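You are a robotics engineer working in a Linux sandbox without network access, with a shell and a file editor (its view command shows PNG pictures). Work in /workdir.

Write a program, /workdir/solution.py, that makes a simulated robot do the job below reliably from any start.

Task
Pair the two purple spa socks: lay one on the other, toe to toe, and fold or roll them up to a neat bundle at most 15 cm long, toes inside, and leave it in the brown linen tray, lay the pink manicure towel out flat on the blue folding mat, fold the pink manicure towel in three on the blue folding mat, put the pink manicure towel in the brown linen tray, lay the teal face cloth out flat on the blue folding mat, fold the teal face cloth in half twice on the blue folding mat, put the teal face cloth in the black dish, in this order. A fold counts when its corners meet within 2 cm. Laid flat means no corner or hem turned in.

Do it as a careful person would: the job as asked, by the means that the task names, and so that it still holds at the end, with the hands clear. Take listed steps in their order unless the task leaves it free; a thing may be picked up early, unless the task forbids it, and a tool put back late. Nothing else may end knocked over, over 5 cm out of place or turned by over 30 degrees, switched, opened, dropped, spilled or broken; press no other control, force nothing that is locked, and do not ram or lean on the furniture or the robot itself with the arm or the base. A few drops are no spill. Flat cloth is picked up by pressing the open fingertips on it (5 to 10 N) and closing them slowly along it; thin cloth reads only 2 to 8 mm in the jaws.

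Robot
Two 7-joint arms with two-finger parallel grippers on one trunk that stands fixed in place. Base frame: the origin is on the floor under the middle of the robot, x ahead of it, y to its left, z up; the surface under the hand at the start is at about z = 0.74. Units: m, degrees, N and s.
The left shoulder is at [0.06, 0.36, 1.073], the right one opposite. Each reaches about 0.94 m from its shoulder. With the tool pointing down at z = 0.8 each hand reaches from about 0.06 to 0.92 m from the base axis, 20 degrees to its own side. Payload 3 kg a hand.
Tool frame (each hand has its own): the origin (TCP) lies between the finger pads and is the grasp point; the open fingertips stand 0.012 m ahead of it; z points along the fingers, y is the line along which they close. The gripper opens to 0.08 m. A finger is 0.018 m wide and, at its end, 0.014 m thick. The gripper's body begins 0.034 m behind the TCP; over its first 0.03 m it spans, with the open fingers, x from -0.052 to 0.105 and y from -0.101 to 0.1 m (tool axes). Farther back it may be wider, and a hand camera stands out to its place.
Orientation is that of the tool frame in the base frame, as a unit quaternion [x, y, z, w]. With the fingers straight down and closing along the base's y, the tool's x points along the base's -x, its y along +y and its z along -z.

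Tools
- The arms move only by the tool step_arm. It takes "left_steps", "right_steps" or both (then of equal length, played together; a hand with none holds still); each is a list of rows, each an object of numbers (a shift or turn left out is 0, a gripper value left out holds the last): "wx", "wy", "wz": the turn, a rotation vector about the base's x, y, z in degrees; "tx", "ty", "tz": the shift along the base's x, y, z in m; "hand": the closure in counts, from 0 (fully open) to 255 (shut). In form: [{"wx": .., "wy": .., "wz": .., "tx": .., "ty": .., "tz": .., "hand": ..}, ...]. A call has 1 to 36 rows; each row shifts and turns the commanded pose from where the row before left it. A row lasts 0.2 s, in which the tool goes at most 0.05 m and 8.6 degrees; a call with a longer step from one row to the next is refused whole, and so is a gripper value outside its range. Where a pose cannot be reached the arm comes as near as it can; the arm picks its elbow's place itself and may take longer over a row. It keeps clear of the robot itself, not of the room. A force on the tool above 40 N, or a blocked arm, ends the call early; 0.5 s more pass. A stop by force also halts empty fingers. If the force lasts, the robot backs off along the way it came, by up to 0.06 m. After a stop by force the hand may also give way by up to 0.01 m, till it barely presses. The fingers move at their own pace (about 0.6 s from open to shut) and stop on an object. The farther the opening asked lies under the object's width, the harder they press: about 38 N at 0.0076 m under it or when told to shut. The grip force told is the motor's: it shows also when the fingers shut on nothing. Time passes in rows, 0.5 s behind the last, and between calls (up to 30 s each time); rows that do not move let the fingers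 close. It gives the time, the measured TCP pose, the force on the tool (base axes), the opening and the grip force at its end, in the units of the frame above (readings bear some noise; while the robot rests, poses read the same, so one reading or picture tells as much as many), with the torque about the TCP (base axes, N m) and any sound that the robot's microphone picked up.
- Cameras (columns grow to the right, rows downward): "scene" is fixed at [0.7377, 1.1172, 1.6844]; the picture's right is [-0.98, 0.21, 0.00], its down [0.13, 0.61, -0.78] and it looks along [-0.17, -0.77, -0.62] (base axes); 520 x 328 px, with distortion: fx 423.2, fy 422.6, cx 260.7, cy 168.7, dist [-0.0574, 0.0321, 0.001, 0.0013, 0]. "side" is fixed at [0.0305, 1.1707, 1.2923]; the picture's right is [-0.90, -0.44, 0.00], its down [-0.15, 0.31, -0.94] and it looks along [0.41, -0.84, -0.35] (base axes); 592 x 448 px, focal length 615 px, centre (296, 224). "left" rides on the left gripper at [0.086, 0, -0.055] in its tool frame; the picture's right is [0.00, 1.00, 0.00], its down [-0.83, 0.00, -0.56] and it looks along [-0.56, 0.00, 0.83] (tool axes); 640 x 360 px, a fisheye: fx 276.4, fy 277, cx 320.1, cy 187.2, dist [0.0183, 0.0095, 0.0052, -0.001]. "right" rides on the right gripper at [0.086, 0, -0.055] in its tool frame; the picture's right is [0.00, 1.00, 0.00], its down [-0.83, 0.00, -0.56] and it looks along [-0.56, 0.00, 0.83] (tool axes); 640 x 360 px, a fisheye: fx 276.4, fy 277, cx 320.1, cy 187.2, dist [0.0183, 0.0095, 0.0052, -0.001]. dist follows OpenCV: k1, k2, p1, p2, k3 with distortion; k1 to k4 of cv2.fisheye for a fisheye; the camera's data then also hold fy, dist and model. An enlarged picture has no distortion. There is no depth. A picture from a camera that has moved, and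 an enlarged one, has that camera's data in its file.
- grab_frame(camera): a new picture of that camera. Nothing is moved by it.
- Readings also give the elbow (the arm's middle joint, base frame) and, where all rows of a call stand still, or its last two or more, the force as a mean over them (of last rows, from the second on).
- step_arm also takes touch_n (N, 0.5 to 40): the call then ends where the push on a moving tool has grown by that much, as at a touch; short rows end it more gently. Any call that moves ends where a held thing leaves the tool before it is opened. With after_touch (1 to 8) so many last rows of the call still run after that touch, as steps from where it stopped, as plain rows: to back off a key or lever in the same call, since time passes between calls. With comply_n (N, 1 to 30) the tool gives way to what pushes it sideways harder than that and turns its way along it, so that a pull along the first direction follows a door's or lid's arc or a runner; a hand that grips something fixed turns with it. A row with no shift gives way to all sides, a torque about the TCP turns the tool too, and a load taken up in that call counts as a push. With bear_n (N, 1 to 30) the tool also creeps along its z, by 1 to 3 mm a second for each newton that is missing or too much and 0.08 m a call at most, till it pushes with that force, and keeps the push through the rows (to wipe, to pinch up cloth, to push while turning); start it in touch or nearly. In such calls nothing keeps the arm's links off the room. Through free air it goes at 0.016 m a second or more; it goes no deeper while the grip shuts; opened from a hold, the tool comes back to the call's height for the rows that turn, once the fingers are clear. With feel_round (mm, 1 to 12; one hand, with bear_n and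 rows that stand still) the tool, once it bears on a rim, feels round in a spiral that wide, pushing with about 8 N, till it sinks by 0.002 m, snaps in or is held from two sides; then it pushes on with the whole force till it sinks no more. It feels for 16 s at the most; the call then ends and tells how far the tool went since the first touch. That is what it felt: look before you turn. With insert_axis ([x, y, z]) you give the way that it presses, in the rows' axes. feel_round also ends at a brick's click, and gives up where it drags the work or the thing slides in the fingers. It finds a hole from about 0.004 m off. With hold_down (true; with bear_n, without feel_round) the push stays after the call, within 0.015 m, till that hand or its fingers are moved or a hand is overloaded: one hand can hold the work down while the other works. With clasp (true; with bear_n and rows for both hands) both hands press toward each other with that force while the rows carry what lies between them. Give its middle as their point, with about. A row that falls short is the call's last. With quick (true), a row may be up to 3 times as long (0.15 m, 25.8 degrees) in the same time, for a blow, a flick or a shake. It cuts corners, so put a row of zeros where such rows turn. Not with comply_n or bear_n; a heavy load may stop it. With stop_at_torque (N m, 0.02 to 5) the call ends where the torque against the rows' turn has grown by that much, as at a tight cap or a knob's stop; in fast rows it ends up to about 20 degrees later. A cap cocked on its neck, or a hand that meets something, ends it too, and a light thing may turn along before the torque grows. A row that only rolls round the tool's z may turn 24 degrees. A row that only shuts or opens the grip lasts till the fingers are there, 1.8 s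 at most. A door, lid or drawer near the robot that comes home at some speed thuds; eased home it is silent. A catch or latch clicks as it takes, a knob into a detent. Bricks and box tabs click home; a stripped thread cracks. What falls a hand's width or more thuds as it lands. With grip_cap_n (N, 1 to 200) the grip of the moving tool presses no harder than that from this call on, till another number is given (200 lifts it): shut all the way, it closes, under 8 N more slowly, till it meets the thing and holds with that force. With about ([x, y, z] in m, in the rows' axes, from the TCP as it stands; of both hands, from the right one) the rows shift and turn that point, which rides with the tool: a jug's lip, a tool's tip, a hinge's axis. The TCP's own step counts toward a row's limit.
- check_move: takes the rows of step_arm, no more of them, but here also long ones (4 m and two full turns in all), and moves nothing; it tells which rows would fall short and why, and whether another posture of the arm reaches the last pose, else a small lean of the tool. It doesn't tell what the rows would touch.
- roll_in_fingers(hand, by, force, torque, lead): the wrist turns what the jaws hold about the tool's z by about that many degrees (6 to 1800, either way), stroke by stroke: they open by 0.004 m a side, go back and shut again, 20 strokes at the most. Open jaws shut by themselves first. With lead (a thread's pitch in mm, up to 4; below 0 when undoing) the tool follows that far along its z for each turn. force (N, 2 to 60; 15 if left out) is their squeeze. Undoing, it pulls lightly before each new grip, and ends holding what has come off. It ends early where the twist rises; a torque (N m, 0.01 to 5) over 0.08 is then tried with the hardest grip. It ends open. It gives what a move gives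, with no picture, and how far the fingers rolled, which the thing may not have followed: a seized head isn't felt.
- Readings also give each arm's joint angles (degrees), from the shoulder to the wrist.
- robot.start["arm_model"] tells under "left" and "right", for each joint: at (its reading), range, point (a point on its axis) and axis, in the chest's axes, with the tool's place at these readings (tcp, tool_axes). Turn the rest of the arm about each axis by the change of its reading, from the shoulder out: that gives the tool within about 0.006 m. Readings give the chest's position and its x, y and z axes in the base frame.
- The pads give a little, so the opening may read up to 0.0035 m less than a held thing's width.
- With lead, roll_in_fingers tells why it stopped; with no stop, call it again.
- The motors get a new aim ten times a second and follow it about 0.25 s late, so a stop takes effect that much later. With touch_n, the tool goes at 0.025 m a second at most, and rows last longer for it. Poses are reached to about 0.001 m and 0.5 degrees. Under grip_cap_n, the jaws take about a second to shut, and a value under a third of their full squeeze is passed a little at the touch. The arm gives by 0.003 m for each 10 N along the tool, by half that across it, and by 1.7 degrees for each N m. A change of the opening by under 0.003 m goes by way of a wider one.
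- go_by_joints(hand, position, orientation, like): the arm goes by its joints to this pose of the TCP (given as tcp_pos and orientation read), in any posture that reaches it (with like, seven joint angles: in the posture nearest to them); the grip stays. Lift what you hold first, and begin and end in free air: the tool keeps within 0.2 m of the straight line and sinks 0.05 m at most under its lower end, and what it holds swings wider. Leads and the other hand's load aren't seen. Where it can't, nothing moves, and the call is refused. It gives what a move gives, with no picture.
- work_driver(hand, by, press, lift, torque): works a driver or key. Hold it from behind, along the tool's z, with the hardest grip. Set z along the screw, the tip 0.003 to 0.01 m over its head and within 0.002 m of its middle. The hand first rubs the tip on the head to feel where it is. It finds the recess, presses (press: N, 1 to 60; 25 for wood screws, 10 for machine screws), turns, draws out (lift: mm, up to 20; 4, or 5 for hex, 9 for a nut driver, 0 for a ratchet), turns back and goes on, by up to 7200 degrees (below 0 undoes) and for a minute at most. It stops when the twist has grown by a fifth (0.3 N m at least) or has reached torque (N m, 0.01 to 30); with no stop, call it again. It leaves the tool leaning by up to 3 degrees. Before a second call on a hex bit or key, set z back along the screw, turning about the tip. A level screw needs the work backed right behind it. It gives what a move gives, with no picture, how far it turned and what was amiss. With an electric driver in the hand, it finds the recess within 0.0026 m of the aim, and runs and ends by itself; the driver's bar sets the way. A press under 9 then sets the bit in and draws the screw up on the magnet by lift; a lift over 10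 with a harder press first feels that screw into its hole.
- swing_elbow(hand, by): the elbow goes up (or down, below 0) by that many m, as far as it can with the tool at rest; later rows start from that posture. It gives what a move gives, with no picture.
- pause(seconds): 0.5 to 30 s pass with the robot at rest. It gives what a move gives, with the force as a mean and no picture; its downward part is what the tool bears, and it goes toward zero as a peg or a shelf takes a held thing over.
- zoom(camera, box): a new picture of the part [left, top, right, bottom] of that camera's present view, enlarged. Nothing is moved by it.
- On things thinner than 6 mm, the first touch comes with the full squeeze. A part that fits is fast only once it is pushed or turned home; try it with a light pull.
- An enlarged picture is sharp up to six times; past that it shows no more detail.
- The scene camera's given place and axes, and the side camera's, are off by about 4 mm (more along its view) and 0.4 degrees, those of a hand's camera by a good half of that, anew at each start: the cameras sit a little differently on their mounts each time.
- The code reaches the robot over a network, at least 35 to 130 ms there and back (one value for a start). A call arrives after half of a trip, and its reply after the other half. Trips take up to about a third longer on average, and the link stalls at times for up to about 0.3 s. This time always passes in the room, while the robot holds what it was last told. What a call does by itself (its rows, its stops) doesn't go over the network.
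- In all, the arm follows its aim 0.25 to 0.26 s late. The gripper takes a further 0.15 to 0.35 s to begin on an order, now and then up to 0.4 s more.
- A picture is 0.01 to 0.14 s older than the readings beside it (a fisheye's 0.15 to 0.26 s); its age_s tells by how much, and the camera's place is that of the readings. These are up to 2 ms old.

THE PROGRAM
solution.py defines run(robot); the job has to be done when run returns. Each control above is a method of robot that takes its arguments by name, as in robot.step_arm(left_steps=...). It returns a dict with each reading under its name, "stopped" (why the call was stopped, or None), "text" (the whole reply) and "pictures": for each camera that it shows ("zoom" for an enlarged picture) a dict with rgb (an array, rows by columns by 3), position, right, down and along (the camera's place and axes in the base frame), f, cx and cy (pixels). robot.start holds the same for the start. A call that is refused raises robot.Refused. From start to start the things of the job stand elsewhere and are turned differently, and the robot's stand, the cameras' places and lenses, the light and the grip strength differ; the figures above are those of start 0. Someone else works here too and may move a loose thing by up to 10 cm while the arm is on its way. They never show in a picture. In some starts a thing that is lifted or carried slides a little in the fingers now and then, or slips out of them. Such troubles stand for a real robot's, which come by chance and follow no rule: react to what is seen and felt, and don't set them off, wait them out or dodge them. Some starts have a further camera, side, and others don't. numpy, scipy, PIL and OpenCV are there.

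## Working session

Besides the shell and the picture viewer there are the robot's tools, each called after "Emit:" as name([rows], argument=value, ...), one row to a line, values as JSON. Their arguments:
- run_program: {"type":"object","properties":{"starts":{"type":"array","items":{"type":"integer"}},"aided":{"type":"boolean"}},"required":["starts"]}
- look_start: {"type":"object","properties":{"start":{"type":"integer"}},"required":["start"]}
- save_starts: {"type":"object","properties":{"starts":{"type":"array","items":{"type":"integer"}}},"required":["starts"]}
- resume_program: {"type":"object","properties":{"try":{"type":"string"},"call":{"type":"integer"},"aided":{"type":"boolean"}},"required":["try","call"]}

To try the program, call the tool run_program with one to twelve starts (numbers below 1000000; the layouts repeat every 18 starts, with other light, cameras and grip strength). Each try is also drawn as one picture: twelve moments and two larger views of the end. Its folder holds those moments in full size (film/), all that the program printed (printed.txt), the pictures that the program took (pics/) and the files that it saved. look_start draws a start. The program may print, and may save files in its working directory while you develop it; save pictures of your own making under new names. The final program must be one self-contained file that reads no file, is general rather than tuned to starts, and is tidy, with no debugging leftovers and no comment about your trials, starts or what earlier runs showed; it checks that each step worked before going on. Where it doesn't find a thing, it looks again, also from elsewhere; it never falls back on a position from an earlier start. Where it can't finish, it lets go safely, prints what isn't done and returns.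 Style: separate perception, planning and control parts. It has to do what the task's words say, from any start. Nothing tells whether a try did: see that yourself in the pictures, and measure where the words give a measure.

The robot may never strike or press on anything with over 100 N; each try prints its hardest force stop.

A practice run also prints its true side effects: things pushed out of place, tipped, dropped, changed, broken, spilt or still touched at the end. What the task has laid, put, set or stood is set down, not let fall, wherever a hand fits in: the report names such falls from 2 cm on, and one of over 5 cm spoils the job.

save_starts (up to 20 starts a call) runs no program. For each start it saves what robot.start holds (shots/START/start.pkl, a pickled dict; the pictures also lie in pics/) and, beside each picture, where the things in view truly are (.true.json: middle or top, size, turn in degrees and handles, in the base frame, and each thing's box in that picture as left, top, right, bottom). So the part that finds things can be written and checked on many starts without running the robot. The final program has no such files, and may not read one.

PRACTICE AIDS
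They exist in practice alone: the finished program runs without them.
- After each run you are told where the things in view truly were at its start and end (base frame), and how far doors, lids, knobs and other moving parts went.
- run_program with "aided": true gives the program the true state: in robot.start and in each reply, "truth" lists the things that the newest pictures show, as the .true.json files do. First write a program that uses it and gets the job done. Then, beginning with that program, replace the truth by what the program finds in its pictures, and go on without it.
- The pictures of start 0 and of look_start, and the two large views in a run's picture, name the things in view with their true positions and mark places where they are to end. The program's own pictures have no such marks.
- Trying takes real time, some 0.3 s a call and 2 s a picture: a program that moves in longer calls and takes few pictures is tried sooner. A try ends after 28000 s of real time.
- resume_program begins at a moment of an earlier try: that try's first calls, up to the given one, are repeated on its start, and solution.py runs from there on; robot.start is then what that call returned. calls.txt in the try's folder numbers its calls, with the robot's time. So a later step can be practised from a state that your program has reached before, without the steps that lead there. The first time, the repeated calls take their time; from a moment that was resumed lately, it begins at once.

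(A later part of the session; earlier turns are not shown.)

```bash
cd /workdir/dev; cat p1_perception.py
```

```text
# ======================================================================== perception

# Hue range, least saturation and least brightness of each coloured thing.
COLOURS = {
    "purple": (243, 305, 0.18, 0.10),
    "pink": (312, 372, 0.14, 0.20),
    "teal": (155, 196, 0.36, 0.08),
    "blue": (208, 236, 0.27, 0.12),
    "brown": (13, 33, 0.24, 0.12),
}


def project(picture, points):
    """Pixel columns and rows at which a picture shows base-frame points."""
    d = points - picture["position"]
    x, y, z = d @ picture["right"], d @ picture["down"], d @ picture["along"]
    k = picture.get("dist")
    if picture.get("model") == "fisheye":
        r = np.hypot(x, y) + 1e-9
        t = np.arctan2(r, z)
        t2 = t * t
        scale = t * (1 + t2 * (k[0] + t2 * (k[1] + t2 * (k[2] + t2 * k[3])))) / r
        u, v = x * scale, y * scale
    else:
        z = np.maximum(z, 1e-3)
        u, v = x / z, y / z
        if k is not None:
            r2 = u * u + v * v
            scale = 1 + r2 * (k[0] + r2 * (k[1] + r2 * k[4]))
            u, v = (u * scale + 2 * k[2] * u * v + k[3] * (r2 + 2 * u * u),
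                    v * scale + k[2] * (r2 + 2 * v * v) + 2 * k[3] * u * v)
    return u * picture["f"] + picture["cx"], v * picture.get("fy", picture["f"]) + picture["cy"]


def clear_of_fingers(picture, points, wide_open):
    """Which points a hand's round lens shows above the fingers, and between them if they are wide open."""
    d = points - picture["position"]
    x, y, z = d @ picture["right"], d @ picture["down"], d @ picture["along"]
    return (z > 0.52 * np.hypot(x, y)) & ((y < 0.24 * z) | (wide_open & (np.abs(x) < 0.3 * z) & (y < 0.6 * z)))


class Grid:
    """A map of part of the table: rows run along x and columns along y."""

    def __init__(self, middle, half, cell):
        self.cell = cell
        self.origin = np.asarray(middle, float)[:2] - half
        self.shape = tuple(int(n) for n in np.round(2 * np.ones(2) * half / cell))

    def points(self, z):
        rows, cols = np.indices(self.shape, dtype=np.float32)
        return np.dstack([self.origin[0] + rows * self.cell, self.origin[1] + cols * self.cell, z + 0 * rows])

    def to_world(self, col_row):
        return np.asarray(col_row, float)[..., ::-1] * self.cell + self.origin

    def to_cell(self, xy):
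        return ((np.asarray(xy, float) - self.origin) / self.cell)[..., ::-1]

    def sample(self, layer, xy):
        cells = np.round(self.to_cell(xy)).astype(int)
        return layer[np.clip(cells[..., 1], 0, self.shape[0] - 1), np.clip(cells[..., 0], 0, self.shape[1] - 1)]

    def mark(self, xy):
        """A mask of the cells in which these points lie."""
        cols, rows = np.round(self.to_cell(xy)).astype(int).T
        inside = (rows >= 0) & (rows < self.shape[0]) & (cols >= 0) & (cols < self.shape[1])
        mask = np.zeros(self.shape, np.uint8)
        mask[rows[inside], cols[inside]] = 1
        return mask


def rectify(picture, grid, z, wide_open=True):
    """The picture laid onto the grid at height z, and the cells that it shows."""
    points = grid.points(z)
    u, v = project(picture, points)
    rows, cols = picture["rgb"].shape[:2]
    seen = (u >= 0) & (u <= cols - 1) & (v >= 0) & (v <= rows - 1) & clear_of_fingers(picture, points, wide_open)
    rgb = cv2.remap(picture["rgb"], u.astype(np.float32), v.astype(np.float32), cv2.INTER_LINEAR)
    return rgb, seen


def colour_mask(rgb, colour, darkest=0.55):
    hue, sat, val = cv2.split(cv2.cvtColor(cv2.GaussianBlur(rgb, (3, 3), 0).astype(np.float32) / 255,
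                                           cv2.COLOR_RGB2HSV))
    if colour == "black":
        surround = cv2.morphologyEx(cv2.blur(val, (5, 5)), cv2.MORPH_CLOSE, np.ones((91, 91), np.uint8))
        return (val < darkest * surround) & (sat * val < 0.075)
    low, high, least_sat, least_val = COLOURS[colour]
    mask = ((hue - low) % 360 <= high - low) & (sat >= least_sat) & (val >= least_val)
    if colour == "pink":    # in glare it is nearly white
        mask |= ((hue - 285) % 360 <= 77) & (sat >= 0.035) & (val >= 0.8)
    return mask


def disc(radius):
    return cv2.getStructuringElement(cv2.MORPH_ELLIPSE, (2 * radius + 1, 2 * radius + 1))


def blobs(mask, grid, least_area):
    """Filled connected parts of a mask, the largest first."""
    mask = cv2.morphologyEx(mask.astype(np.uint8), cv2.MORPH_OPEN, disc(1))
    mask = cv2.morphologyEx(mask, cv2.MORPH_CLOSE, disc(1))
    contours = cv2.findContours(mask, cv2.RETR_EXTERNAL, cv2.CHAIN_APPROX_NONE)[0]
    shapes = [Shape(grid, c) for c in contours if cv2.contourArea(c) * grid.cell ** 2 >= least_area]
    return sorted(shapes, key=lambda shape: -shape.area)


class Shape:
    """The outline of a thing seen from above, with its tightest rectangle."""

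    def __init__(self, grid, contour):
        self.grid, self.contour = grid, contour
        self.mask = cv2.drawContours(np.zeros(grid.shape, np.uint8), [contour], -1, 1, -1)
        moments = cv2.moments(contour)
        self.area = moments["m00"] * grid.cell ** 2
        self.middle = grid.to_world([moments["m10"] / moments["m00"], moments["m01"] / moments["m00"]])
        outline = grid.to_world(contour[:, 0])
        if cross(outline, np.roll(outline, -1, 0)).sum() < 0:
            outline = outline[::-1]
        self.outline = resample(outline, 0.001)
        self.box = grid.to_world(cv2.boxPoints(cv2.minAreaRect(contour)))
        a, b = self.box[1] - self.box[0], self.box[2] - self.box[1]
        a, b = sorted((a, b), key=lambda side: -np.linalg.norm(side))
        self.length, self.width, self.axis = np.linalg.norm(a) + grid.cell, np.linalg.norm(b) + grid.cell, unit(a)
        self.centre = self.box.mean(0)

    @property
    def points(self):
        return self.grid.to_world(np.argwhere(self.mask)[:, ::-1])

    @property
    def hull(self):
        return Shape(self.grid, cv2.convexHull(self.contour))

    @property
    def diameter(self):
        return scatter(self.outline[::3])

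    def side_towards(self, way):
        """The outward direction of the rectangle's side that faces that way, and its distance from the centre."""
        sides = [(sign * axis, size / 2) for axis, size in ((self.axis, self.length), (perp(self.axis), self.width))
                 for sign in (1, -1)]
        return max(sides, key=lambda side: side[0] @ way)

    def clearance(self, points):
        """How far inside the rectangle each of these points lies; below 0 it is outside."""
        offsets = np.abs((points - self.centre) @ np.c_[self.axis, perp(self.axis)])
        return (np.array([self.length, self.width]) / 2 - offsets).min(-1)

    def contains(self, cloth):
        """Whether a cloth lies inside the rectangle, but for a tip at most."""
        return np.mean(self.clearance(cloth.surface[:, :2]) > 0) > 0.98


def resample(loop, step):
    """A closed line smoothed a little and cut into equal steps."""
    loop = sum(np.roll(loop, k, 0) for k in (-1, 0, 1)) / 3
    loop = np.vstack([loop, loop[:1]])
    run = np.r_[0, np.cumsum(np.linalg.norm(np.diff(loop, axis=0), axis=1))]
    s = np.arange(0, run[-1], step)
    return np.c_[np.interp(s, run, loop[:, 0]), np.interp(s, run, loop[:, 1])]


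@dataclass(frozen=True)
class Thing:
    """A thing of the job. One that keeps its form has its outline at z; sizes are as it lies flat."""
    name: str
    colour: str
    length: float
    width: float
    z: float = MAT_Z + 0.004
    rigid: bool = False

    @property
    def area(self):
        return self.length * self.width

    @property
    def diagonal(self):
        return float(np.hypot(self.length, self.width))


MAT = Thing("blue folding mat", "blue", 0.48, 0.34, MAT_Z, True)
TRAY = Thing("brown linen tray", "brown", 0.32, 0.29, TABLE_Z + 0.03, True)
DISH = Thing("black dish", "black", 0.20, 0.20, TABLE_Z + 0.025, True)
SOCKS = Thing("purple spa socks", "purple", 0.38, 0.08, TABLE_Z + 0.003)
TOWEL = Thing("pink manicure towel", "pink", 0.38, 0.26)
FACE_CLOTH = Thing("teal face cloth", "teal", 0.26, 0.26)
THINGS = (MAT, TRAY, DISH, SOCKS, TOWEL, FACE_CLOTH)
TABLE_MAP = Grid((0.63, 0.0), np.array([0.45, 0.81]), 0.003)
TABLE_HALF_WIDTH = 0.66
WALL_BEHIND_MAT = 0.52      # from the middle of the mat


def is_whole(shape, seen):
    """Whether a shape keeps off the edge of what the picture shows."""
    return not (shape.mask > cv2.erode(seen.astype(np.uint8), disc(2), borderValue=0)).any()


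def on_table(grid, mat):
    """The cells of a grid that lie on the table with the mat."""
    if mat is None:
        return np.ones(grid.shape, bool)
    offsets = grid.points(0)[..., :2] - mat.centre
    return (offsets[..., 0] > -mat.width / 2 - 0.022) & (np.abs(offsets[..., 1]) < TABLE_HALF_WIDTH)


def find_thing(picture, thing, mat):
    """The shapes of a thing in a wide picture, the likeliest first."""
    rgb, seen = rectify(picture, TABLE_MAP, thing.z)
    allowed = seen & on_table(TABLE_MAP, None if thing is MAT else mat)
    if not thing.rigid:
        return blobs(colour_mask(rgb, thing.colour) & allowed, TABLE_MAP, 0.003)
    found = []
    for darkest in (0.45, 0.55, 0.66) if thing.colour == "black" else (None,):
        for rough in blobs(colour_mask(rgb, thing.colour, darkest) & allowed, TABLE_MAP, 0.012):
            solid = blobs(cv2.morphologyEx(rough.mask, cv2.MORPH_OPEN, disc(6)), TABLE_MAP, 0.02)
            for shape, penalty in [(shape, 0.0) for shape in solid] + [(rough.hull, 0.02)]:
                misfit = max(abs(shape.length / thing.length - 1), abs(shape.width / thing.width - 1)) + penalty
                if misfit < 0.2 and shape.area > 0.6 * shape.length * shape.width and is_whole(shape, seen):
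                    found.append((misfit, shape))
    return [shape for _, shape in sorted(found, key=lambda pair: pair[0])]


def displacement(picture, thing, points, mat):
    """How far a thing has moved from the points that it took up, by a picture that shows part of it."""
    grid, most = Grid(points.mean(0), 0.36, 0.003), 37
    rgb, seen = rectify(picture, grid, thing.z, wide_open=False)
    seen &= on_table(grid, mat)
    for other in THINGS:
        if other is not thing and not other.rigid:
            seen &= ~colour_mask(rgb, other.colour)
    if not seen.any():
        return np.zeros(2)
    rgb[~seen] = np.percentile(rgb[seen], 90)
    found = colour_mask(rgb, thing.colour) & seen
    eye = picture["position"]
    shown = eye[:2] + (points[:, :2] - eye[:2]) * (eye[2] - thing.z) / np.maximum(eye[2] - points[:, 2:], 0.02)
    expected = cv2.morphologyEx(grid.mark(shown), cv2.MORPH_CLOSE, disc(3))
    evidence = np.pad(np.where(found, 1, -1) * seen, most).astype(np.float32)
    misfits = (found.sum() - cv2.matchTemplate(evidence, expected.astype(np.float32), cv2.TM_CCORR)) * grid.cell ** 2
    shifts = (np.moveaxis(np.indices(misfits.shape), 0, -1) - most) * grid.cell
    best = np.unravel_index((misfits + 0.02 * np.linalg.norm(shifts, axis=2)).argmin(), misfits.shape)
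    if thing.rigid or np.linalg.norm(shifts[best]) > 0.015: note("displacement", thing.colour, shifts[best], "misfit %.1f of %.1f, found %.1f" % (misfits[best] * 1e4, misfits[most, most] * 1e4, found.sum() * 0.09))  # DEV
    is_sure = np.linalg.norm(shifts[best]) > 0.027 and misfits[most, most] > 2 * misfits[best] + 0.002
    return shifts[best] if is_sure else np.zeros(2)


def camera_offset(pictures, grid):
    """By how much a hand's camera stands lower than it is said to, told by the ends of the mat
    as seen from two places."""
    middles = []
    for picture in pictures:
        rgb = rectify(picture, grid, MAT_Z)[0].astype(float)
        third = len(rgb) // 3
        slope = np.diff((rgb[third:-third, :, 2] - rgb[third:-third, :, 0]).mean(0))
        across = (np.arange(len(slope)) - len(slope) / 2) * grid.cell
        ends = [np.where(np.abs(across + sign * MAT.length / 2) < 0.02, sign * slope, 0) for sign in (1, -1)]
        if min(end.max() for end in ends) < 3:
            return 0.0
        middles.append(np.mean([np.average(across, weights=np.maximum(end - 0.3 * end.max(), 0)) for end in ends]))
    first, second = (picture["position"] for picture in pictures)
    if abs(first[1] - second[1]) < 0.05:
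        return 0.0
    parallax = (middles[1] - middles[0]) / (first[1] - second[1])
    return float(np.clip(parallax * (first[2] - MAT_Z), -0.015, 0.015))


def grain(rgb, mask):
    """The fine pattern of the cloth inside the mask, free of its outline and of the lighting."""
    weight = cv2.erode(mask.astype(np.uint8), disc(1)).astype(np.float32)
    light = np.log(rgb.astype(np.float32).sum(2) + 30)
    fine, coarse = (cv2.GaussianBlur(light * weight, (0, 0), s) / (cv2.GaussianBlur(weight, (0, 0), s) + 1e-4)
                    for s in (0.7, 3.0))
    return np.tanh((fine - coarse) / 0.04) * weight


class Cloth:
    """A cloth seen from two places: its outline, and how high its top lies at each point."""

    def __init__(self, shape, rgb, eye, z, heights, whole):
        self.shape, self.rgb, self.eye, self.z, self.heights, self.whole = shape, rgb, eye, z, heights, whole

    def height_near(self, xy, radius=0.008):
        col, row = np.round(self.shape.grid.to_cell(xy)).astype(int)
        n = int(radius / self.shape.grid.cell)
        patch = self.heights[max(row - n, 0):row + n + 1, max(col - n, 0):col + n + 1]
        return float(np.nanmedian(patch)) if np.isfinite(patch).any() else self.z

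    def true_place(self, xy, z):
        """Where a point of the map really is if it lies at height z."""
        return self.eye[:2] + (xy - self.eye[:2]) * (self.eye[2] - z) / (self.eye[2] - self.z)

    def level(self, percent):
        """The height under which that share of the cloth's top lies."""
        known = self.heights[np.isfinite(self.heights)]
        return float(np.percentile(known, percent)) if known.size else self.z

    @property
    def ridge(self):
        return self.level(97) - self.level(25)

    @property
    def is_measured(self):
        """Whether the two views agreed on most of the cloth."""
        return np.isfinite(self.heights).sum() > 0.5 * self.shape.mask.sum()

    @cached_property
    def outline(self):
        """The four sides that follow the cloth best. A side that faces the camera shows its lowest layer,
        any other its highest."""
        outline = fit_outline(self.shape)
        sharp = [corner.on_map for corner in find_corners(self) if corner.likeness > 0.4]
        corners = np.array([next((point for point in sharp if dist(point, corner) < 0.012), corner) for corner in outline.corners])
        top = self.true_place(corners, max(self.level(30) - 0.003, self.z))
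        inward = np.array([perp(unit(side)) for side in np.roll(corners, -1, 0) - corners])
        for normals in (inward, np.roll(inward, 1, 0)):
            top += normals * np.maximum(((corners - top) * normals).sum(1, keepdims=True), 0)
        return Outline(top, outline.stray)

    def tips_at(self, corner, outward):
        """The points at which the layers jut out furthest around a corner that faces outward."""
        near = self.shape.outline[np.argsort(np.linalg.norm(self.shape.outline - corner, axis=1))[:90]]
        tips = []
        for way in (turned(outward, angle) for angle in (-25, 0, 25)):
            tip = near[np.argmax(near @ way)]
            tips.append(self.true_place(tip, np.clip(self.height_near(tip - way * 0.007, 0.004), self.z, self.level(80))))
        return tips

    @property
    def surface(self):
        """The points of the cloth's top, in space."""
        heights = np.nan_to_num(self.heights, nan=self.level(50)).astype(np.float32)
        heights = cv2.medianBlur(heights, 5)[self.shape.mask > 0][:, None]
        return np.c_[self.true_place(self.shape.points, heights), heights]


def stereo_heights(grid, z, eyes, patterns, levels):
    """For each cell of the first view, the level at which the second view agrees with it best."""
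    def blur(a):
        return cv2.GaussianBlur(a, (0, 0), 3.0)

    costs = []
    for level in levels:
        first, second = ((eye[2] - level) / (eye[2] - z) for eye in eyes)
        a, b = (grid.to_cell(eye[:2]) for eye in eyes)
        shift = b + (a * (1 - first) - b) / second
        warp = np.float32([[first / second, 0, shift[0]], [0, first / second, shift[1]]])
        moved = cv2.warpAffine(patterns[1], warp, grid.shape[::-1], flags=cv2.INTER_LINEAR | cv2.WARP_INVERSE_MAP)
        costs.append(blur((patterns[0] - moved) ** 2) / (blur(patterns[0] ** 2 + moved ** 2) + 1e-4))
    costs = np.array(costs)
    best = np.clip(costs.argmin(0), 1, len(levels) - 2)
    below, here, above = (np.take_along_axis(costs, (best + k)[None], 0)[0] for k in (-1, 0, 1))
    between = np.clip(0.5 * (below - above) / (below + above - 2 * here + 1e-6), -1, 1)
    return np.where(here < 0.45, levels[best] + between * (levels[1] - levels[0]), np.nan)


def see_cloths(pictures, grid, z, colour):
    """The cloths of that colour in two pictures, the largest first."""
    views = [rectify(picture, grid, z) for picture in pictures]
    masks = [colour_mask(rgb, colour) & seen for rgb, seen in views]
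    eyes = [picture["position"] for picture in pictures]
    patterns = [grain(rgb, mask) for (rgb, _), mask in zip(views, masks)]
    heights = stereo_heights(grid, z, eyes, patterns, np.arange(TABLE_Z - 0.008, TABLE_Z + 0.08, 0.002))
    return [Cloth(shape, views[0][0], eyes[0], z, np.where(shape.mask, heights, np.nan), is_whole(shape, views[0][1]))
            for shape in blobs(masks[0], grid, 0.002)]


@dataclass
class Corner:
    """A point of the outline that may be a corner of the cloth."""
    point: np.ndarray
    on_map: np.ndarray
    edges: tuple        # unit vectors along the outline, ahead and behind
    angle: float
    height: float
    likeness: float     # 0 to 1: square, sharp, straight-edged and lying low

    @property
    def inward(self):
        return unit(self.edges[0] + self.edges[1])


def fit_line(points):
    middle = points.mean(0)
    _, spread, axes = np.linalg.svd(points - middle, full_matrices=False)
    along = axes[0] * np.sign(axes[0] @ (points[-1] - points[0]))
    return middle, along, spread[1] / np.sqrt(len(points))


def meet(p, u, q, v):
    return p + u * cross(q - p, v) / cross(u, v)


def turn_between(a, b):
    return np.degrees(np.arctan2(cross(a, b), (a * b).sum(-1)))


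def find_corners(cloth):
    """The jutting points of a cloth's outline, rated by how much they look like its corners."""
    outline = cloth.shape.outline
    count = len(outline)
    angles = turn_between(np.roll(outline, -14, 0) - outline, np.roll(outline, 14, 0) - outline) % 360
    corners, taken = [], []
    for i in np.argsort(angles):
        if angles[i] > 140:
            break
        if any(min(abs(i - j), count - abs(i - j)) < 18 for j in taken):
            continue
        taken.append(i)
        (p, u, bend_u), (q, v, bend_v) = (fit_line(outline[(i + sign * np.arange(4, 24)) % count]) for sign in (1, -1))
        angle = turn_between(u, v) % 360
        if not 5 < angle < 160:
            continue
        tip = meet(p, u, q, v)
        blunt = np.linalg.norm(outline - tip, axis=1).min()
        point = tip if blunt < 0.004 else outline[i]
        height = cloth.height_near(point + 0.014 * unit(u + v))
        doubt = (((angle - 93) / 14) ** 2 + (max(0, blunt - 0.0012) / 0.0015) ** 2
                 + ((bend_u + bend_v) / 0.0012) ** 2 + min(2.0, (max(0, height - MAT_Z - 0.009) / 0.010) ** 2))
        corners.append(Corner(cloth.true_place(point, height), point, (u, v), angle, height, float(np.exp(-doubt / 2))))
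    return corners


@dataclass
class Outline:
    """A four-sided cloth: its corners in turn, and how far the outline strays from them."""
    corners: np.ndarray
    stray: float

    @property
    def sides(self):
        return np.linalg.norm(np.roll(self.corners, -1, 0) - self.corners, axis=1)

    @property
    def middle(self):
        return self.corners.mean(0)

    def outward_at(self, k):
        """The way that a corner points."""
        return unit(sum(unit(self.corners[k] - self.corners[(k + step) % 4]) for step in (-1, 1)))

    def facing(self, way):
        """The corners, beginning with the two that end the side which faces that way."""
        outward = (self.corners + np.roll(self.corners, -1, 0)) / 2 - self.middle
        return np.roll(self.corners, -int(np.argmax([unit(o) @ way for o in outward])), 0)


def gap_to_side(points, a, b):
    share = np.clip((points - a) @ (b - a) / ((b - a) @ (b - a)), 0, 1)
    return np.linalg.norm(points - a - share[:, None] * (b - a), axis=1), share


def fit_outline(shape):
    """The four straight sides that follow a shape's outline best."""
    points = shape.outline
    corners = shape.box if cross(shape.box[1] - shape.box[0], shape.box[2] - shape.box[1]) > 0 else shape.box[::-1]
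    for _ in range(3):
        gaps, shares = map(np.array, zip(*(gap_to_side(points, corners[i], corners[(i + 1) % 4]) for i in range(4))))
        lines = []
        for i in range(4):
            own = points[(gaps.argmin(0) == i) & (np.abs(shares[i] - 0.5) < 0.44)]
            if len(own) < 20:
                return Outline(corners, 1.0)
            lines.append(fit_line(own)[:2])
        if any(abs(cross(lines[i - 1][1], lines[i][1])) < 0.5 for i in range(4)):
            return Outline(corners, 1.0)
        corners = np.array([meet(*lines[i - 1], *lines[i]) for i in range(4)])
    missing = max(np.linalg.norm(points - corner, axis=1).min() for corner in corners)
    return Outline(corners, float(max(gaps.min(0).max(), 0.7 * missing)))


def is_flat(cloth, linen):
    """Whether a cloth lies spread to its full size, with no ridge and no corner or hem turned in."""
    outline = cloth.outline
    sharp = [corner.on_map for corner in find_corners(cloth) if corner.likeness > 0.15]
    note("flat?", "%.3f" % (cloth.shape.area / linen.length / linen.width), outline.sides.round(3), "stray %.4f ridge %.4f" % (outline.stray, cloth.level(97) - cloth.level(25)), "base %.4f" % cloth.level(25), [int(100 * c.likeness) for c in find_corners(cloth)])  # DEV
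    return (cloth.shape.area > 0.96 * linen.area and outline.stray < 0.0105 and cloth.ridge < 0.008
            and all(any(dist(corner, point) < 0.015 for point in sharp) for corner in outline.corners))


def lies_square(shape, linen, mat):
    """Whether a cloth's sides, and its length if it has one, run like those of the mat."""
    return (shape.side_towards(mat.axis)[0] @ mat.axis > 0.95
            and (linen.length == linen.width or abs(shape.axis @ mat.axis) > 0.9))


class Weave:
    """The pattern of a cloth as it lay flat. It shows mirrored on a flap that is turned over,
    which tells where the flap's corners lie even if no edge shows."""

    PATCH = 21      # half the side of the patch that is looked for, in cells
    INSETS = ((0.027, 0.027), (0.03, 0.048), (0.05, 0.03))

    def __init__(self, cloth):
        self.grid, self.outline, self.pattern = cloth.shape.grid, cloth.outline, grain(cloth.rgb, cloth.shape.mask)

    def flap_ends(self, cloth, way, share, guesses):
        """Where the ends of that share of the hem which faced that way lie now, or None if they don't show.
        At a corner only the nearest patch counts, so that one which is turned in is not taken for lying flat."""
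        a, b = self.outline.facing(way)[:2]
        along, now_along = unit(b - a), unit(guesses[1] - guesses[0])
        mirror = np.c_[now_along, -perp(now_along)] @ np.array([along, perp(along)])
        ends = []
        for end, sign, guess in zip((a, a + (b - a) * share), (1, -1), guesses):
            insets = self.INSETS if sign < 0 and share < 1 else self.INSETS[:1]
            found = (self._find(cloth, end, sign * along * aside + perp(along) * deep, mirror, guess) for aside, deep in insets)
            ends.append(next((place for place in found if place is not None), None))
        return None if any(end is None for end in ends) else np.array(ends)

    def _find(self, cloth, point, inset, mirror, guess):
        """Where a point of the flat cloth lies now, told by the patch that far inside it."""
        grid, n = cloth.shape.grid, self.PATCH
        pattern, expected = grain(cloth.rgb, cloth.shape.mask), guess + mirror @ inset
        scale = (cloth.eye[2] - cloth.z) / (cloth.eye[2] - cloth.height_near(expected, 0.02))
        offsets = (np.moveaxis(np.indices((2 * n + 1, 2 * n + 1)), 0, -1) - n) * grid.cell
        possible = ((np.linalg.norm(grid.points(0)[..., :2] - expected, axis=2) < 0.06)
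                    & (cv2.blur(cloth.shape.mask.astype(np.float32), (2 * n, 2 * n)) > 0.8))[n:-n, n:-n]
        matches = []
        for angle in range(-15, 16, 3):
            warp = scale * np.c_[turned(mirror[:, 0], angle), turned(mirror[:, 1], angle)]
            cells = self.grid.to_cell(point + inset + offsets @ np.linalg.inv(warp).T).astype(np.float32)
            patch = cv2.remap(self.pattern, cells[..., 0], cells[..., 1], cv2.INTER_LINEAR)
            _, score, _, cell = cv2.minMaxLoc(cv2.matchTemplate(pattern, patch, cv2.TM_CCOEFF_NORMED) * possible)
            matches.append((score, grid.to_world(np.add(cell, n)), warp))
        score, place, warp = max(matches, key=lambda match: match[0])
        note("  weave %.2f" % score)  # DEV
        return cloth.true_place(place - warp @ inset, cloth.height_near(place, 0.015)) if score > 0.43 else None


@dataclass
class Sock:
    """A sock lying stretched out: three points of its middle line."""
    toe: np.ndarray
    heel: np.ndarray
    cuff: np.ndarray
    shape: Shape

    @property
    def foot(self):
        return unit(self.toe - self.heel)

    @property
    def leg(self):
        return unit(self.cuff - self.heel)

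    @property
    def bend(self):
        """Which way the sock bends, +1 or -1; it changes when the sock is turned over."""
        return np.sign(cross(self.foot, self.leg))

    @property
    def heel_side(self):
        return -unit(self.foot + self.leg)

    def lies_like(self, other):
        return self.bend == other.bend and self.foot @ other.foot > 0.85 and dist(self.heel, other.heel) < 0.25


def fit_sock(shape):
    """The sock that a shape shows, or None if it is not one straight foot and one straight leg."""
    if not 0.30 < shape.length < 0.42:
        return None
    points = shape.points
    tips = shape.outline[::4]
    spans = np.linalg.norm(tips[:, None] - tips[None], axis=2)
    a, b = tips[list(np.unravel_index(spans.argmax(), spans.shape))]
    share = (points - a) @ (b - a) / spans.max() ** 2
    limbs = []
    for shares in (np.arange(0.40, 0.17, -0.02), np.arange(0.60, 0.83, 0.02)):
        middles = np.array([points[np.abs(share - s) < 0.01].mean(0) for s in shares])
        limbs.append(fit_line(middles))
    if max(limb[2] for limb in limbs) > 0.004 or not 20 < abs(turn_between(limbs[0][1], -limbs[1][1])) < 80:
        return None
    heel = meet(*limbs[0][:2], *limbs[1][:2])
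    ends, taper = [], []
    for _, along, _ in limbs:
        run = (points - heel) @ along
        ends.append(heel + along * np.percentile(run, 99.8))
        last, before = (np.count_nonzero(np.abs(run - run.max() + d) < 0.008) for d in (0.012, 0.06))
        taper.append(last / max(before, 1))
    toe = int(np.argmin(taper))
    return Sock(ends[toe], heel, ends[1 - toe], shape)


def part_beside(shapes, base):
    """The largest part of these shapes that lies beside the sock base, or None."""
    grid = shapes[0].grid
    covered = cv2.dilate(grid.mark(base.shape.points), disc(5))
    parts = blobs(sum(shape.mask for shape in shapes) > covered, grid, 0.0004)
    return parts[0] if parts else None


def covers(shapes, base):
    """Whether the shapes still take up the place of the sock base."""
    return shapes[0].grid.sample(sum(shape.mask for shape in shapes), base.shape.points).mean() > 0.9


def ends_along(cloth, way):
    """The two ends of a cloth, on the line that runs that way through its middle."""
    middle = cloth.shape.middle
    return [middle + way * run for run in np.percentile((cloth.surface[:, :2] - middle) @ way, [0.1, 99.9])]


def loose_end(shape, away_from):
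    """The tip of a shape that lies farthest from a point, and the way it points."""
    points = shape.points
    gaps = np.linalg.norm(points - points[np.argmax(np.linalg.norm(points - away_from, axis=1))], axis=1)
    near, far = (points[np.abs(gaps - min(gap, share * gaps.max())) < 0.01].mean(0) for gap, share in ((0.05, 0.4), (0.09, 0.9)))
    outward = unit(near - far)
    return near + outward * ((points[gaps < 0.07] - near) @ outward).max(), outward
```

```bash
cd /workdir/dev; cat p2_planning.py
```

```text
# ======================================================================== planning

ROW_TIME = 0.2
LONGEST_STRETCH = 0.695
SHORTEST_STRETCH = 0.255
NARROWEST_SPAN = 0.178      # between the two hands
TRAVEL_Z = 0.87             # the hands pass over everything on the table at this height
LAYER = 0.0035              # one thickness of cloth
FLOOR_Z = TABLE_Z + 0.004   # the inside of the tray and of the dish
YAW_MIDDLE = {"left": -75.0, "right": 75.0}     # the middle of each wrist's range


@dataclass(frozen=True, eq=False)
class Pose:
    """A hand's place. Yaw is where its back faces (the camera is on the opposite side) and
    the jaws close across that; pitch swings the fingers that way and roll to the left of it."""
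    position: np.ndarray
    yaw: float = 0.0
    pitch: float = 0.0
    roll: float = 0.0

    @property
    def rotation(self):
        return (Rotation.from_euler("ZYX", [self.yaw, -self.pitch, self.roll], degrees=True)
                * Rotation.from_quat([0, 1, 0, 0]))

    @staticmethod
    def of(position, rotation, hand):
        yaw, pitch, roll = (rotation * Rotation.from_quat([0, 1, 0, 0])).as_euler("ZYX", degrees=True)
        return Pose(position, wrap(yaw, YAW_MIDDLE[hand]), -pitch, roll)

    @property
    def xy(self):
        return self.position[:2]

    def shifted(self, by):
        return replace(self, position=self.position + by)

    def raised(self, by):
        return self.shifted([0, 0, by])

    def at_height(self, z):
        return replace(self, position=at(self.position, z))

    def moved_to(self, xy, z=None):
        return replace(self, position=at(xy, self.position[2] if z is None else z))

    def rolled(self, way, by):
        """The pose with the fingers swung along the jaws' line, to the side that lies that way."""
        return replace(self, roll=self.roll + by * np.sign(perp(direction(self.yaw)) @ way))

    def as_vector(self):
        return np.r_[self.position, self.yaw, self.pitch, self.roll]

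    def towards(self, other, share):
        v = self.as_vector() + share * (other.as_vector() - self.as_vector())
        return Pose(v[:3], *v[3:])


def interpolate(paths, step, turn=8.2):
    """Cut the hands' paths into equally many rows that keep to the step limits."""
    count = max(len(path) for path in paths.values())
    ways = {hand: np.array([p.as_vector() for p in path + path[-1:] * (count - len(path))])
            for hand, path in paths.items()}
    effort = np.full(count - 1, 1e-6)
    for way in ways.values():
        legs = np.diff(way, axis=0)
        effort = np.maximum.reduce([effort, np.linalg.norm(legs[:, :3], axis=1) / step,
                                    np.linalg.norm(legs[:, 3:], axis=1) / turn])
    run = np.r_[0, np.cumsum(effort)]
    marks = np.linspace(0, run[-1], int(np.ceil(run[-1])) + 1)[1:]
    return {hand: [Pose(v[:3], *v[3:]) for v in np.array([np.interp(marks, run, column) for column in way.T]).T]
            for hand, way in ways.items()}


def rest_pose(hand):
    return Pose(np.array([0.42, 0.46 * SIDE[hand], 1.08]), -30 * SIDE[hand])


def stretch(hand, pose):
    """How far the wrist has to be from the shoulder for this pose."""
    along = pose.rotation.apply([0, 0, 1])
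    flange = pose.position - 0.207 * along - SHOULDER[hand]
    axial = flange @ along
    return float(np.hypot(axial, np.linalg.norm(flange - axial * along) - 0.088))


def within_reach(hand, pose, low_roll=14.0):
    """The pose, with the fingers leaning away from the shoulder or towards it as far as it takes to
    reach it. Near the table they roll by low_roll at most; with 0 they keep their roll. A hand that
    leans away from the other one keeps most of that lean."""
    away, most_back = direction(heading(pose.position - SHOULDER[hand]) - pose.yaw), 6
    if stretch(hand, pose) < SHORTEST_STRETCH:
        away, most_back = -away, 6 if pose.pitch > 2 else 22
        if not low_roll:
            away[0] = np.copysign(max(abs(away[0]), 0.5), away[0])
    most_pitch = max(pose.pitch, np.interp(pose.position[2], [0.78, TRAVEL_Z], [25, 50]))
    most_roll = max(abs(pose.roll), np.interp(pose.position[2], [0.78, TRAVEL_Z], [low_roll, 30]))
    for lean in np.arange(0, 48, 1.5):
        leaning = replace(pose, pitch=min(pose.pitch + max(lean * away[0], -most_back), most_pitch),
                          roll=float(np.clip(pose.roll + lean * away[1] * (low_roll > 0), -most_roll, most_roll)))
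        if SHORTEST_STRETCH <= stretch(hand, leaning) <= LONGEST_STRETCH:
            break
    return leaning


def can_reach(hand, pose):
    return 0.215 < stretch(hand, pose) < LONGEST_STRETCH + 0.005


def clears_wall(pose, mat):
    """Whether the gripper's body keeps off the wall behind the table."""
    body = [(x, y, z) for x in (-0.052, 0.105) for y in (-0.101, 0.101) for z in (-0.034, -0.12)]
    return (pose.position + pose.rotation.apply(body))[:, 0].max() < mat.centre[0] + WALL_BEHIND_MAT - 0.01


def hover(poses, height=0.06):
    return {hand: within_reach(hand, pose.raised(height)) for hand, pose in poses.items()}


def view_poses(hand, target, height, baseline=0.10):
    """Two poses side by side from which a hand's camera looks down on a place past its fingers."""
    for back in np.arange(0, 0.5, 0.02):
        tilted = Pose(np.zeros(3), 0.0, np.degrees(np.arctan2(back, height)) - 22)
        camera = at(target - X * back, TABLE_Z + height) - tilted.rotation.apply(CAMERA_IN_TOOL)
        poses = [replace(tilted, position=camera + [0, y * SIDE[hand], 0]) for y in (baseline, 0)]
        if all(stretch(hand, pose) <= LONGEST_STRETCH for pose in poses):
            break
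    return poses


def nearer_hand(xy):
    return "left" if xy[1] > 0 else "right"


def yaw_for_closing(hand, closing, turn=0.0):
    """The yaw at which the jaws close along a direction, with room for the wrist to turn by that much."""
    return wrap(heading(closing) + 90, (0.8 if abs(turn) > 60 else 0.5) * YAW_MIDDLE[hand] - turn / 2, 180)


@dataclass(frozen=True, eq=False)
class Grip:
    """Where to pinch. The inner finger stays at point while the outer one, which starts an opening
    away in the direction outward, gathers the cloth against it. Scoop leans the outer finger lower;
    to get under a stack of layers it has to stay lower by the stack's height all the way."""
    point: np.ndarray
    outward: np.ndarray
    height: float
    opening: float
    scoop: float = 0.0
    stack: float = 0.0

    @staticmethod
    def at_edge(edge, outward, height, opening, scoop=3.0, stack=0.0):
        """The grip whose outer finger comes down just outside a point of an edge."""
        return Grip(edge - outward * (opening - 0.005), outward, height, opening, scoop, stack)

    def pose(self, hand, yaw, pitch=0.0):
        place = at(self.point + self.outward * self.opening / 2, self.height + FINGERTIP + 0.006)
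        poses = [within_reach(hand, Pose(place, yaw, pitch).rolled(-self.outward, scoop), 0.0)
                 for scoop in (self.scoop, 0.0, 4.0, -4.0)]
        return next((pose for pose in poses if can_reach(hand, pose)), poses[0])

    def pose_for(self, hand, turn=0.0):
        return self.pose(hand, yaw_for_closing(hand, self.outward, turn))

    def closing(self, start, opening):
        """The poses and openings through which a hand shuts. On a stack it leans over about its inner fingertip."""
        if not self.stack:
            shares = np.linspace(0, 1, int(self.opening / 0.008) + 1)[1:]
            return [(start.shifted(at(-self.outward * share * (opening - 0.004) / 2, 0)), opening * (1 - share)) for share in shares]
        inner = -np.sign(start.rotation.apply([0, 1, 0]) @ at(self.outward, 0))
        pivot, stages = start.position + start.rotation.apply([0, inner * opening / 2, FINGERTIP]), []
        for width in np.linspace(opening, 0.012, 11)[1:]:
            lean = min(20.0, np.degrees(np.arcsin(self.stack / (width + FINGER_THICKNESS))))
            pose = start.rolled(-self.outward, max(0.0, lean - abs(start.roll)))
            stages.append((replace(pose, position=pivot - pose.rotation.apply([0, inner * width / 2, FINGERTIP])), width))
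        return stages + [(stages[-1][0], 0.0)]


def corner_grip(cloth, corner, outward, opening):
    """The grip nearest a corner that has cloth all the way from the inner finger to the outer one."""
    steps = np.arange(-0.09, 0.091, 0.002)
    offsets = np.array(np.meshgrid(steps, steps)).reshape(2, -1).T
    middles = corner.on_map + offsets[np.argsort(np.linalg.norm(offsets, axis=1))]
    spots = [outward * a + perp(outward) * b
             for a in (-opening / 2 - 0.009, 0, opening / 2 - 0.008) for b in (-0.009, 0.009)]
    middle = middles[np.argmax(sum(cloth.shape.grid.sample(cloth.shape.mask, middles + spot) for spot in spots))]
    heights = [cloth.height_near(middle + outward * a * (opening / 2 + 0.007)) for a in (-1, 0, 1)]
    point = cloth.true_place(middle, np.median(heights)) - outward * opening / 2
    scoop = float(np.interp(heights[0] - heights[2], [0.003, 0.018], [0, 8]))
    return Grip(point, outward, max(np.median(heights), MAT_Z + LAYER), opening, scoop)


def hem_grips(cloth, a, b):
    """The grips at two corners, both gathering from the hem between them."""
    across = perp(unit(b.point - a.point))
    outward = -across * np.sign(across @ (cloth.shape.middle - a.point))
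    return [corner_grip(cloth, corner, outward, 0.055) for corner in (a, b)]


def middle_grip(cloth, outward):
    """A grip on the top layer in the middle of a cloth."""
    top = cloth.height_near(cloth.shape.middle, 0.02)
    return Grip(cloth.true_place(cloth.shape.middle, top) - outward * 0.02, outward, top, 0.045)


def hem_pulls(outline, way, by):
    """Where to press on the hem that faces that way, and how to draw it outward by that much."""
    a, b, c, d = outline.facing(way)
    outward, inset = unit(a + b - c - d), unit(b - a) * 0.03
    return {Grip(point - outward * 0.05, outward, MAT_Z + LAYER, 0.02): outward * by for point in (a + inset, b - inset)}


def trail(end, way, hang, surface, drag=0.03):
    """Places of a hand that lays a hanging cloth down so that it trails behind, moving that way."""
    return [at(end - way * (hang + drag + 0.02), surface + hang + 0.04),
            at(end - way * (hang + drag - 0.035), surface + hang - 0.03),
            at(end - way * (0.03 + drag), surface + 0.052),
            at(end, surface + FINGERTIP + 0.028)]


def fold_arc(hand, start, end):
    """Poses that carry an edge up and over, low enough not to drag the part that stays."""
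    width = dist(start.position, end.position)
    return [within_reach(hand, start.towards(end, share).raised(rise * width), 6.0)
            for share, rise in ((0.06, 0.09), (0.25, 0.23), (0.5, 0.33), (0.75, 0.25), (0.94, 0.09), (1.0, 0.0))]


def outward_lean(yaw, span):
    """How far two hands that stand back to back must lean apart to keep the arms clear."""
    return max(22 * min(1.0, abs(wrap(yaw + 90, 0, 180)) / 60), float(np.interp(span, [0.145, 0.235], [22, 0])))


def hand_pair(middle, span, yaw, way=X, roll=0.0):
    """Both hands back to back; yaw is the heading from the left hand to the right one."""
    half, lean = at(direction(yaw), 0) * span / 2, outward_lean(yaw, span)
    return {"left": within_reach("left", Pose(middle - half, yaw, lean).rolled(way, roll)),
            "right": within_reach("right", Pose(middle + half, yaw + 180, lean).rolled(way, roll))}


def single_options(grip):
    """The ways to take a grip with one hand, as grips and poses, the nearer hand first."""
    nearer = nearer_hand(grip.point)
    return [({hand: grip}, {hand: grip.pose_for(hand)}) for hand in (nearer, OTHER[nearer])]


def pair_options(first, second):
    """The ways to share two grips between the hands, as grips and poses, the easier way first."""
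    options = []
    for left, right in ((first, second), (second, first)):
        yaw = wrap(heading(right.point - left.point), -90)
        lean = outward_lean(yaw, dist(left.point, right.point))
        poses = {"left": left.pose("left", yaw, lean), "right": right.pose("right", yaw + 180, lean)}
        is_roomy = abs(yaw + 90) < 128 and dist(left.point, right.point) > NARROWEST_SPAN
        if is_roomy and all(can_reach(hand, pose) for hand, pose in poses.items()):
            effort = max(abs(stretch(hand, Pose(p.position, p.yaw, lean)) - 0.45) for hand, p in poses.items())
            options.append((effort + abs(yaw + 90) / 300, {"left": left, "right": right}, poses))
    return [option[1:] for option in sorted(options, key=lambda option: option[0])]


def pinched(grips, poses):
    """Where the hands may get to as they pinch, with a margin towards one another."""
    middle = np.mean([pose.xy for pose in poses.values()], 0)
    return {hand: within_reach(hand, pose.moved_to(grips[hand].point + unit(middle - pose.xy) * 0.01, MAT_Z + FINGERTIP))
            for hand, pose in poses.items()}


def by_hand(stages):
    """A list of poses for both hands as a path for each."""
    return {hand: [stage[hand] for stage in stages] for hand in stages[0]}


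def sock_swing(hand, start, end, anchor, bulge):
    """Poses that lift one end of a sock while the other stays at anchor, swing it out towards bulge so
    that the heel comes down on that side, and lay it at end."""
    lift, length = 0.22, dist(start.xy, anchor)
    slack = min(0.99, (length - lift + 0.025) / length)
    stops = ((start, slack, lift, 0.3, 0), (end, slack, lift, 1, 0.096), (end, 0.84, 0.08, 1, 0.12), (end, 0.96, 0.035, 1, 0.042))
    return [within_reach(hand, start.towards(end, done).moved_to(anchor + (over.xy - anchor) * share + bulge * out,
                                                                   TABLE_Z + FINGERTIP + height))
            for over, share, height, done, out in stops] + [within_reach(hand, end, 6.0)]


def rate_corner(corner):
    """How good a corner is to lift the cloth by."""
    return corner.likeness + 0.2 * (corner.angle < 110) - 4 * max(0, corner.point[0] - 0.74)


def rate_hems(shape, corners, linen):
    """Pairs of corners within reach of both hands, with the chance that they lie on one hem. On a cloth that
    is half open the hems lie straight, so two corners whose edges do not aim at each other are opposite ones."""
    cells = shape.points[::50]
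    unaimed = np.interp(shape.area / linen.area, [0.46, 0.52], [0.4, 0.05])
    rated = []
    for a, b in combinations(corners, 2):
        span = b.point - a.point
        length = np.linalg.norm(span)
        if not 0.16 < length < linen.length + 0.02 or max(a.point[0], b.point[0]) > 0.76:
            continue
        aim_a, aim_b = (np.exp(-(min(abs(turn_between(edge, towards)) for edge in corner.edges) / 16) ** 2)
                        for corner, towards in ((a, span), (b, -span)))
        both = a.likeness * b.likeness * (unaimed + (1 - unaimed) * (aim_a + aim_b) / 2)
        one = max(a.likeness * aim_a, b.likeness * aim_b) * min(1.0, length / linen.width) ** 2
        straight = aim_a * aim_b * min(1.0, length / linen.width) ** 2
        one_sided = np.clip(abs(np.mean(cross(span, cells - a.on_map) > 0) - 0.5) / 0.3 - 0.5, 0.05, 1)
        easy_to_lay = 1.4 if length > linen.width + 0.04 else 1.0
        rated.append(((both + 0.22 * one + 0.03 * straight) * one_sided * easy_to_lay, a, b))
    return rated


def place_on_mat(mat, linen):
    """Where to lay a cloth: well on the mat, and as far from the shoulders and the tray as that allows."""
    slack = np.array([mat.width - linen.width, mat.length - linen.length]) / 2 - 0.027
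    return mat.centre + np.clip(np.array([0.55, linen.length / 2 - 0.13]) - mat.centre, -slack, slack)


def laying_options(linen, place, middle, yaw, span, side, bite):
    """Ways for two hands that hold a hem to lay the cloth out at place, the best first: the direction
    in which they move, the stages that swing them round, and those that lay it down."""
    by_short_hem = linen.length > linen.width > span
    size = linen.length if by_short_hem else linen.width
    hang = size - bite + 0.008
    across = sorted((-180, 0), key=lambda goal: abs(goal - yaw))
    goals = across + [-90] if by_short_hem else [-90] + across * (linen.length == linen.width)
    for goal in goals:
        way = perp(direction(goal)) * side
        stops = trail(place + way * (hang - size / 2 + 0.01), way, hang, MAT_Z, 0.025)
        swing = [hand_pair(middle + (stops[0] - middle) * share, span - 0.006, yaw + (goal - yaw) * share)
                 for share in (0.2, 0.4, 0.6, 0.8, 1.0)]
        laying = [hand_pair(stop, span - 0.003, goal, way, roll) for stop, roll in zip(stops[1:], (0, 0, 18))]
        yield way, swing, laying


@dataclass(frozen=True, eq=False)
class Fold:
    """The side that faces way is laid over that share of the cloth."""
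    way: np.ndarray
    share: float
    layers: int             # how many the flap has; a flap of one layer takes both hands
    top: float              # how far over the mat the fingertips let go of it
    beyond: tuple = (0, 0)  # where its two corners are to lie, from the exact places: further on,
    aside: float = 0.0      # and to the left of the way
    lead: float = 0.0       # how much further the hands go, as the flap falls back a little
    spread: tuple = (0, 0)  # how far apart the layers' corners lie even then, along the way and aside

    def goals(self, outline):
        """Where the two corners of the flap are to lie."""
        a, b, c, d = outline.facing(self.way)
        exact = np.array([a + (d - a) * self.share, b + (c - b) * self.share])
        return exact + np.outer(self.beyond, unit(c + d - a - b)) + unit(b - a) * self.aside

    def errors(self, ends, goals, outline):
        """How far each corner of the flap lies from its goal: further on, and aside. Lower layers that show
        beyond the flap count rather than the goal, since the whole cloth may have slid. Aside the flap is
        taken as a whole; of a double one, only the first end has corners of the cloth."""
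        aside = unit(goals[1] - goals[0])
        errors = (ends - goals) @ np.c_[perp(aside), aside]
        if self.share == 1:
            inside = (outline.facing(self.way)[[3, 2]] - ends) @ perp(aside)
            errors[:, 0] = np.where(inside > 0.006 * self.layers, -inside - self.beyond, errors[:, 0])
        errors[:, 1] = errors[:, 1].mean() if self.layers == 1 else errors[0, 1]
        return errors

    def gap(self, errors):
        """How far apart corners that should meet may be with these errors."""
        return np.linalg.norm(np.abs(errors) + self.spread, axis=1).max()

    def mendable(self, errors):
        """The part of the errors that drawing the flap undoes. Pushed back, or drawn aside
        if it is double, it would take the layers under it along."""
        return np.c_[np.minimum(errors[:, 0], 0), errors[:, 1] * (self.layers == 1)]

    def lanes(self, ends, inset):
        """The points between two ends at which the hands work."""
        step = unit(ends[1] - ends[0]) * inset
        return [ends[0] + step, ends[1] - step] if self.layers == 1 else [ends.mean(0)]

    def moves(self, outline):
        """Each grip, with the place to which its point goes."""
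        corners = outline.facing(self.way)
        outward, moves = unit(corners[:2].sum(0) - corners[2:].sum(0)), {}
        for edge, goal in zip(self.lanes(corners[:2], 0.016), self.lanes(self.goals(outline), 0.016)):
            grip = Grip.at_edge(edge, outward, MAT_Z + LAYER + 0.0115 * (self.layers - 1), 0.045, 3.0 * self.layers)
            moves[grip] = goal + outward * (dist(edge, grip.point) - self.lead)
        return moves

    def nudges(self, ends, errors):
        """Where to press on a flap whose corners lie at ends and how to draw it to undo these errors, and by
        how much a hand that does so alone has to turn."""
        aside = unit(ends[1] - ends[0])
        grips = [Grip(lane - perp(aside) * 0.02, -perp(aside), MAT_Z + 0.6 * self.top, 0.05) for lane in self.lanes(ends, 0.025)]
        pulls = -errors * [1.1, 1.25] @ np.array([perp(aside), aside])
        if len(grips) == 1:
            return {grips[0]: pulls.mean(0)}, heading([dist(*ends), errors[0, 0] - errors[1, 0]])
        return dict(zip(grips, pulls)), 0.0

    def sides_after(self, outline):
        """The lengths that the outline's sides should have after the fold, beginning with the fold line."""
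        return Outline(outline.facing(self.way), 0).sides * np.array([1, 1 - self.share / 2] * 2)

    def misfit(self, before, after):
        """How far the outline after the fold is from what it should be."""
        return max(np.abs(Outline(after.facing(self.way), 0).sides - self.sides_after(before)).max(), after.stray)


# The inner layer of a double fold takes the shorter way round and comes out ahead of the outer one,
# so the face cloth's first flap is laid a little aside.
TOWEL_FOLDS = (Fold(Y, 2 / 3, 1, 0.013, beyond=(-0.006, -0.006), spread=(0.004, 0)), Fold(-Y, 1.0, 1, 0.023, lead=0.002))
FACE_CLOTH_FOLDS = (Fold(-X, 1.0, 1, 0.013, beyond=(-0.004, -0.004), aside=0.009, spread=(0.002, 0.008)),
                    Fold(Y, 1.0, 2, 0.028, beyond=(-0.002, 0.0), aside=0.003, lead=0.002, spread=(0.007, 0.001)))


@dataclass(frozen=True, eq=False)
class Tow:
    """How a folded cloth is towed into its container by one raised end. That is an open end, where the
    layers can slide back to where they were; gripping a folded edge would roll it."""
    container: Thing
    lead: np.ndarray    # the way that end faces on the mat
    bite: float         # the jaws' opening as they come down on it
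    scoop: float
    stack: float
    force: float        # with which they press on it
    height: float       # of the fingertips over the mat on the way
    last_height: float  # and over the container's floor when they let go
    length: float       # how far behind the hand the cloth bears on the table
    beyond: float       # how much further the hand goes, as the cloth falls back

    def grip(self, outline, lead):
        """The grip on the end that faces lead."""
        a, b, c, d = outline.facing(lead)
        return Grip.at_edge((a + b) / 2, unit(a + b - c - d), MAT_Z + 0.022, self.bite, self.scoop, self.stack)

    def berth(self, shape, mat):
        """Where the cloth is to lie in the container, the way it comes in, and the places it passes on its way there."""
        if self.container is TRAY:
            _, goal, way = tray_halves(shape)
            return goal, way, [goal - way * 0.16 + X * 0.02]
        way = shape.side_towards(direction(-65))[0]
        gate = shape.centre - way * 0.115
        past_tray = np.maximum(gate + [-0.015, 0.10], mat.centre + [0.19, -0.11])
        return shape.centre, way, [past_tray, gate]

    def approach(self, hand, start, outward, stops):
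        """Poses that raise the end and tow it through some places, the hand turning as the cloth does."""
        first = start.moved_to(start.xy - outward * self.height / 3.5, MAT_Z + FINGERTIP + self.height)
        tail, poses = first.xy - outward * self.length, [first]
        for before, after in zip([first.xy] + stops, stops):
            for place in np.linspace(before, after, int(dist(before, after) / 0.04) + 2)[1:]:
                tail = place + unit(tail - place) * self.length
                poses.append(Pose(at(place, first.position[2]), first.yaw + turn_between(outward, place - tail)))
        return [within_reach(hand, pose, 6.0) for pose in poses]

    def landing(self, hand, end, way, yaw):
        """Poses that bring the held end in that way and lower it at end."""
        last = Pose(at(end + way * self.beyond, FLOOR_Z + FINGERTIP + self.last_height), yaw)
        above = last.moved_to(last.xy - way * 0.05, MAT_Z + FINGERTIP + self.height)
        return [within_reach(hand, pose, 6.0) for pose in (above, last)]


TOWEL_TOW = Tow(TRAY, X, bite=0.06, scoop=3.0, stack=0.0, force=7.0, height=0.075, last_height=0.034, length=0.14, beyond=0.008)
FACE_CLOTH_TOW = Tow(DISH, X, bite=0.056, scoop=8.0, stack=0.014, force=9.0, height=0.06, last_height=0.028, length=0.08, beyond=0.013)


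def sock_lane(hand, mat, base, shapes):
    """Where to lay out a sock: the place of its toe end, the way to trail it and the way its foot points."""
    if hand == "right":
        return mat.centre + Y * 0.15, Y, Y
    if base:
        way = unit(base.toe - base.cuff)
        beside = perp(way) * np.sign(perp(way) @ (mat.centre + [0.04, 0.38] - base.shape.middle))
        return base.toe - base.foot * 0.05 + beside * 0.135, way, base.foot
    taken = np.concatenate([shape.outline[:, 1] for shape in shapes])
    lanes = [mat.centre + offset for offset in ([-0.08, 0.36], [-0.08, 0.51], [-0.11, 0.18])]
    return max(lanes, key=lambda lane: min(np.abs(taken - lane[1]).min(), 0.09)), -X, -X


def tray_halves(tray):
    """The middles of the tray's near half and far half, and the way along them away from the mat."""
    outward, half = tray.side_towards(X)
    return tray.centre - outward * (half / 2 - 0.003), tray.centre + outward * (half / 2 - 0.011), tray.side_towards(-Y)[0]


def bundle_grip(cloth, outward):
    """A grip that reaches right through the bundle, over its last fold, which faces outward."""
    points = cloth.surface[:, :2]
    middle = points.mean(0)
    edge = middle + outward * (np.percentile((points - middle) @ outward, 99) - 0.01)
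    return Grip.at_edge(edge, outward, TABLE_Z + 0.025, FULL_OPENING)


def bundle_route(grip, tray, mat):
    """The hand that takes the bundle, where it brings it, and whether that is in the tray."""
    near, _, way = tray_halves(tray)
    if can_reach("right", grip.pose_for("right")) and grip.point[1] < mat.centre[1] + mat.length / 2:
        return "right", near - way * 0.06, True
    return "left", np.array([mat.centre[0] + 0.03, np.clip(0.0, mat.centre[1] - 0.1, mat.centre[1] + 0.1)]), False
```

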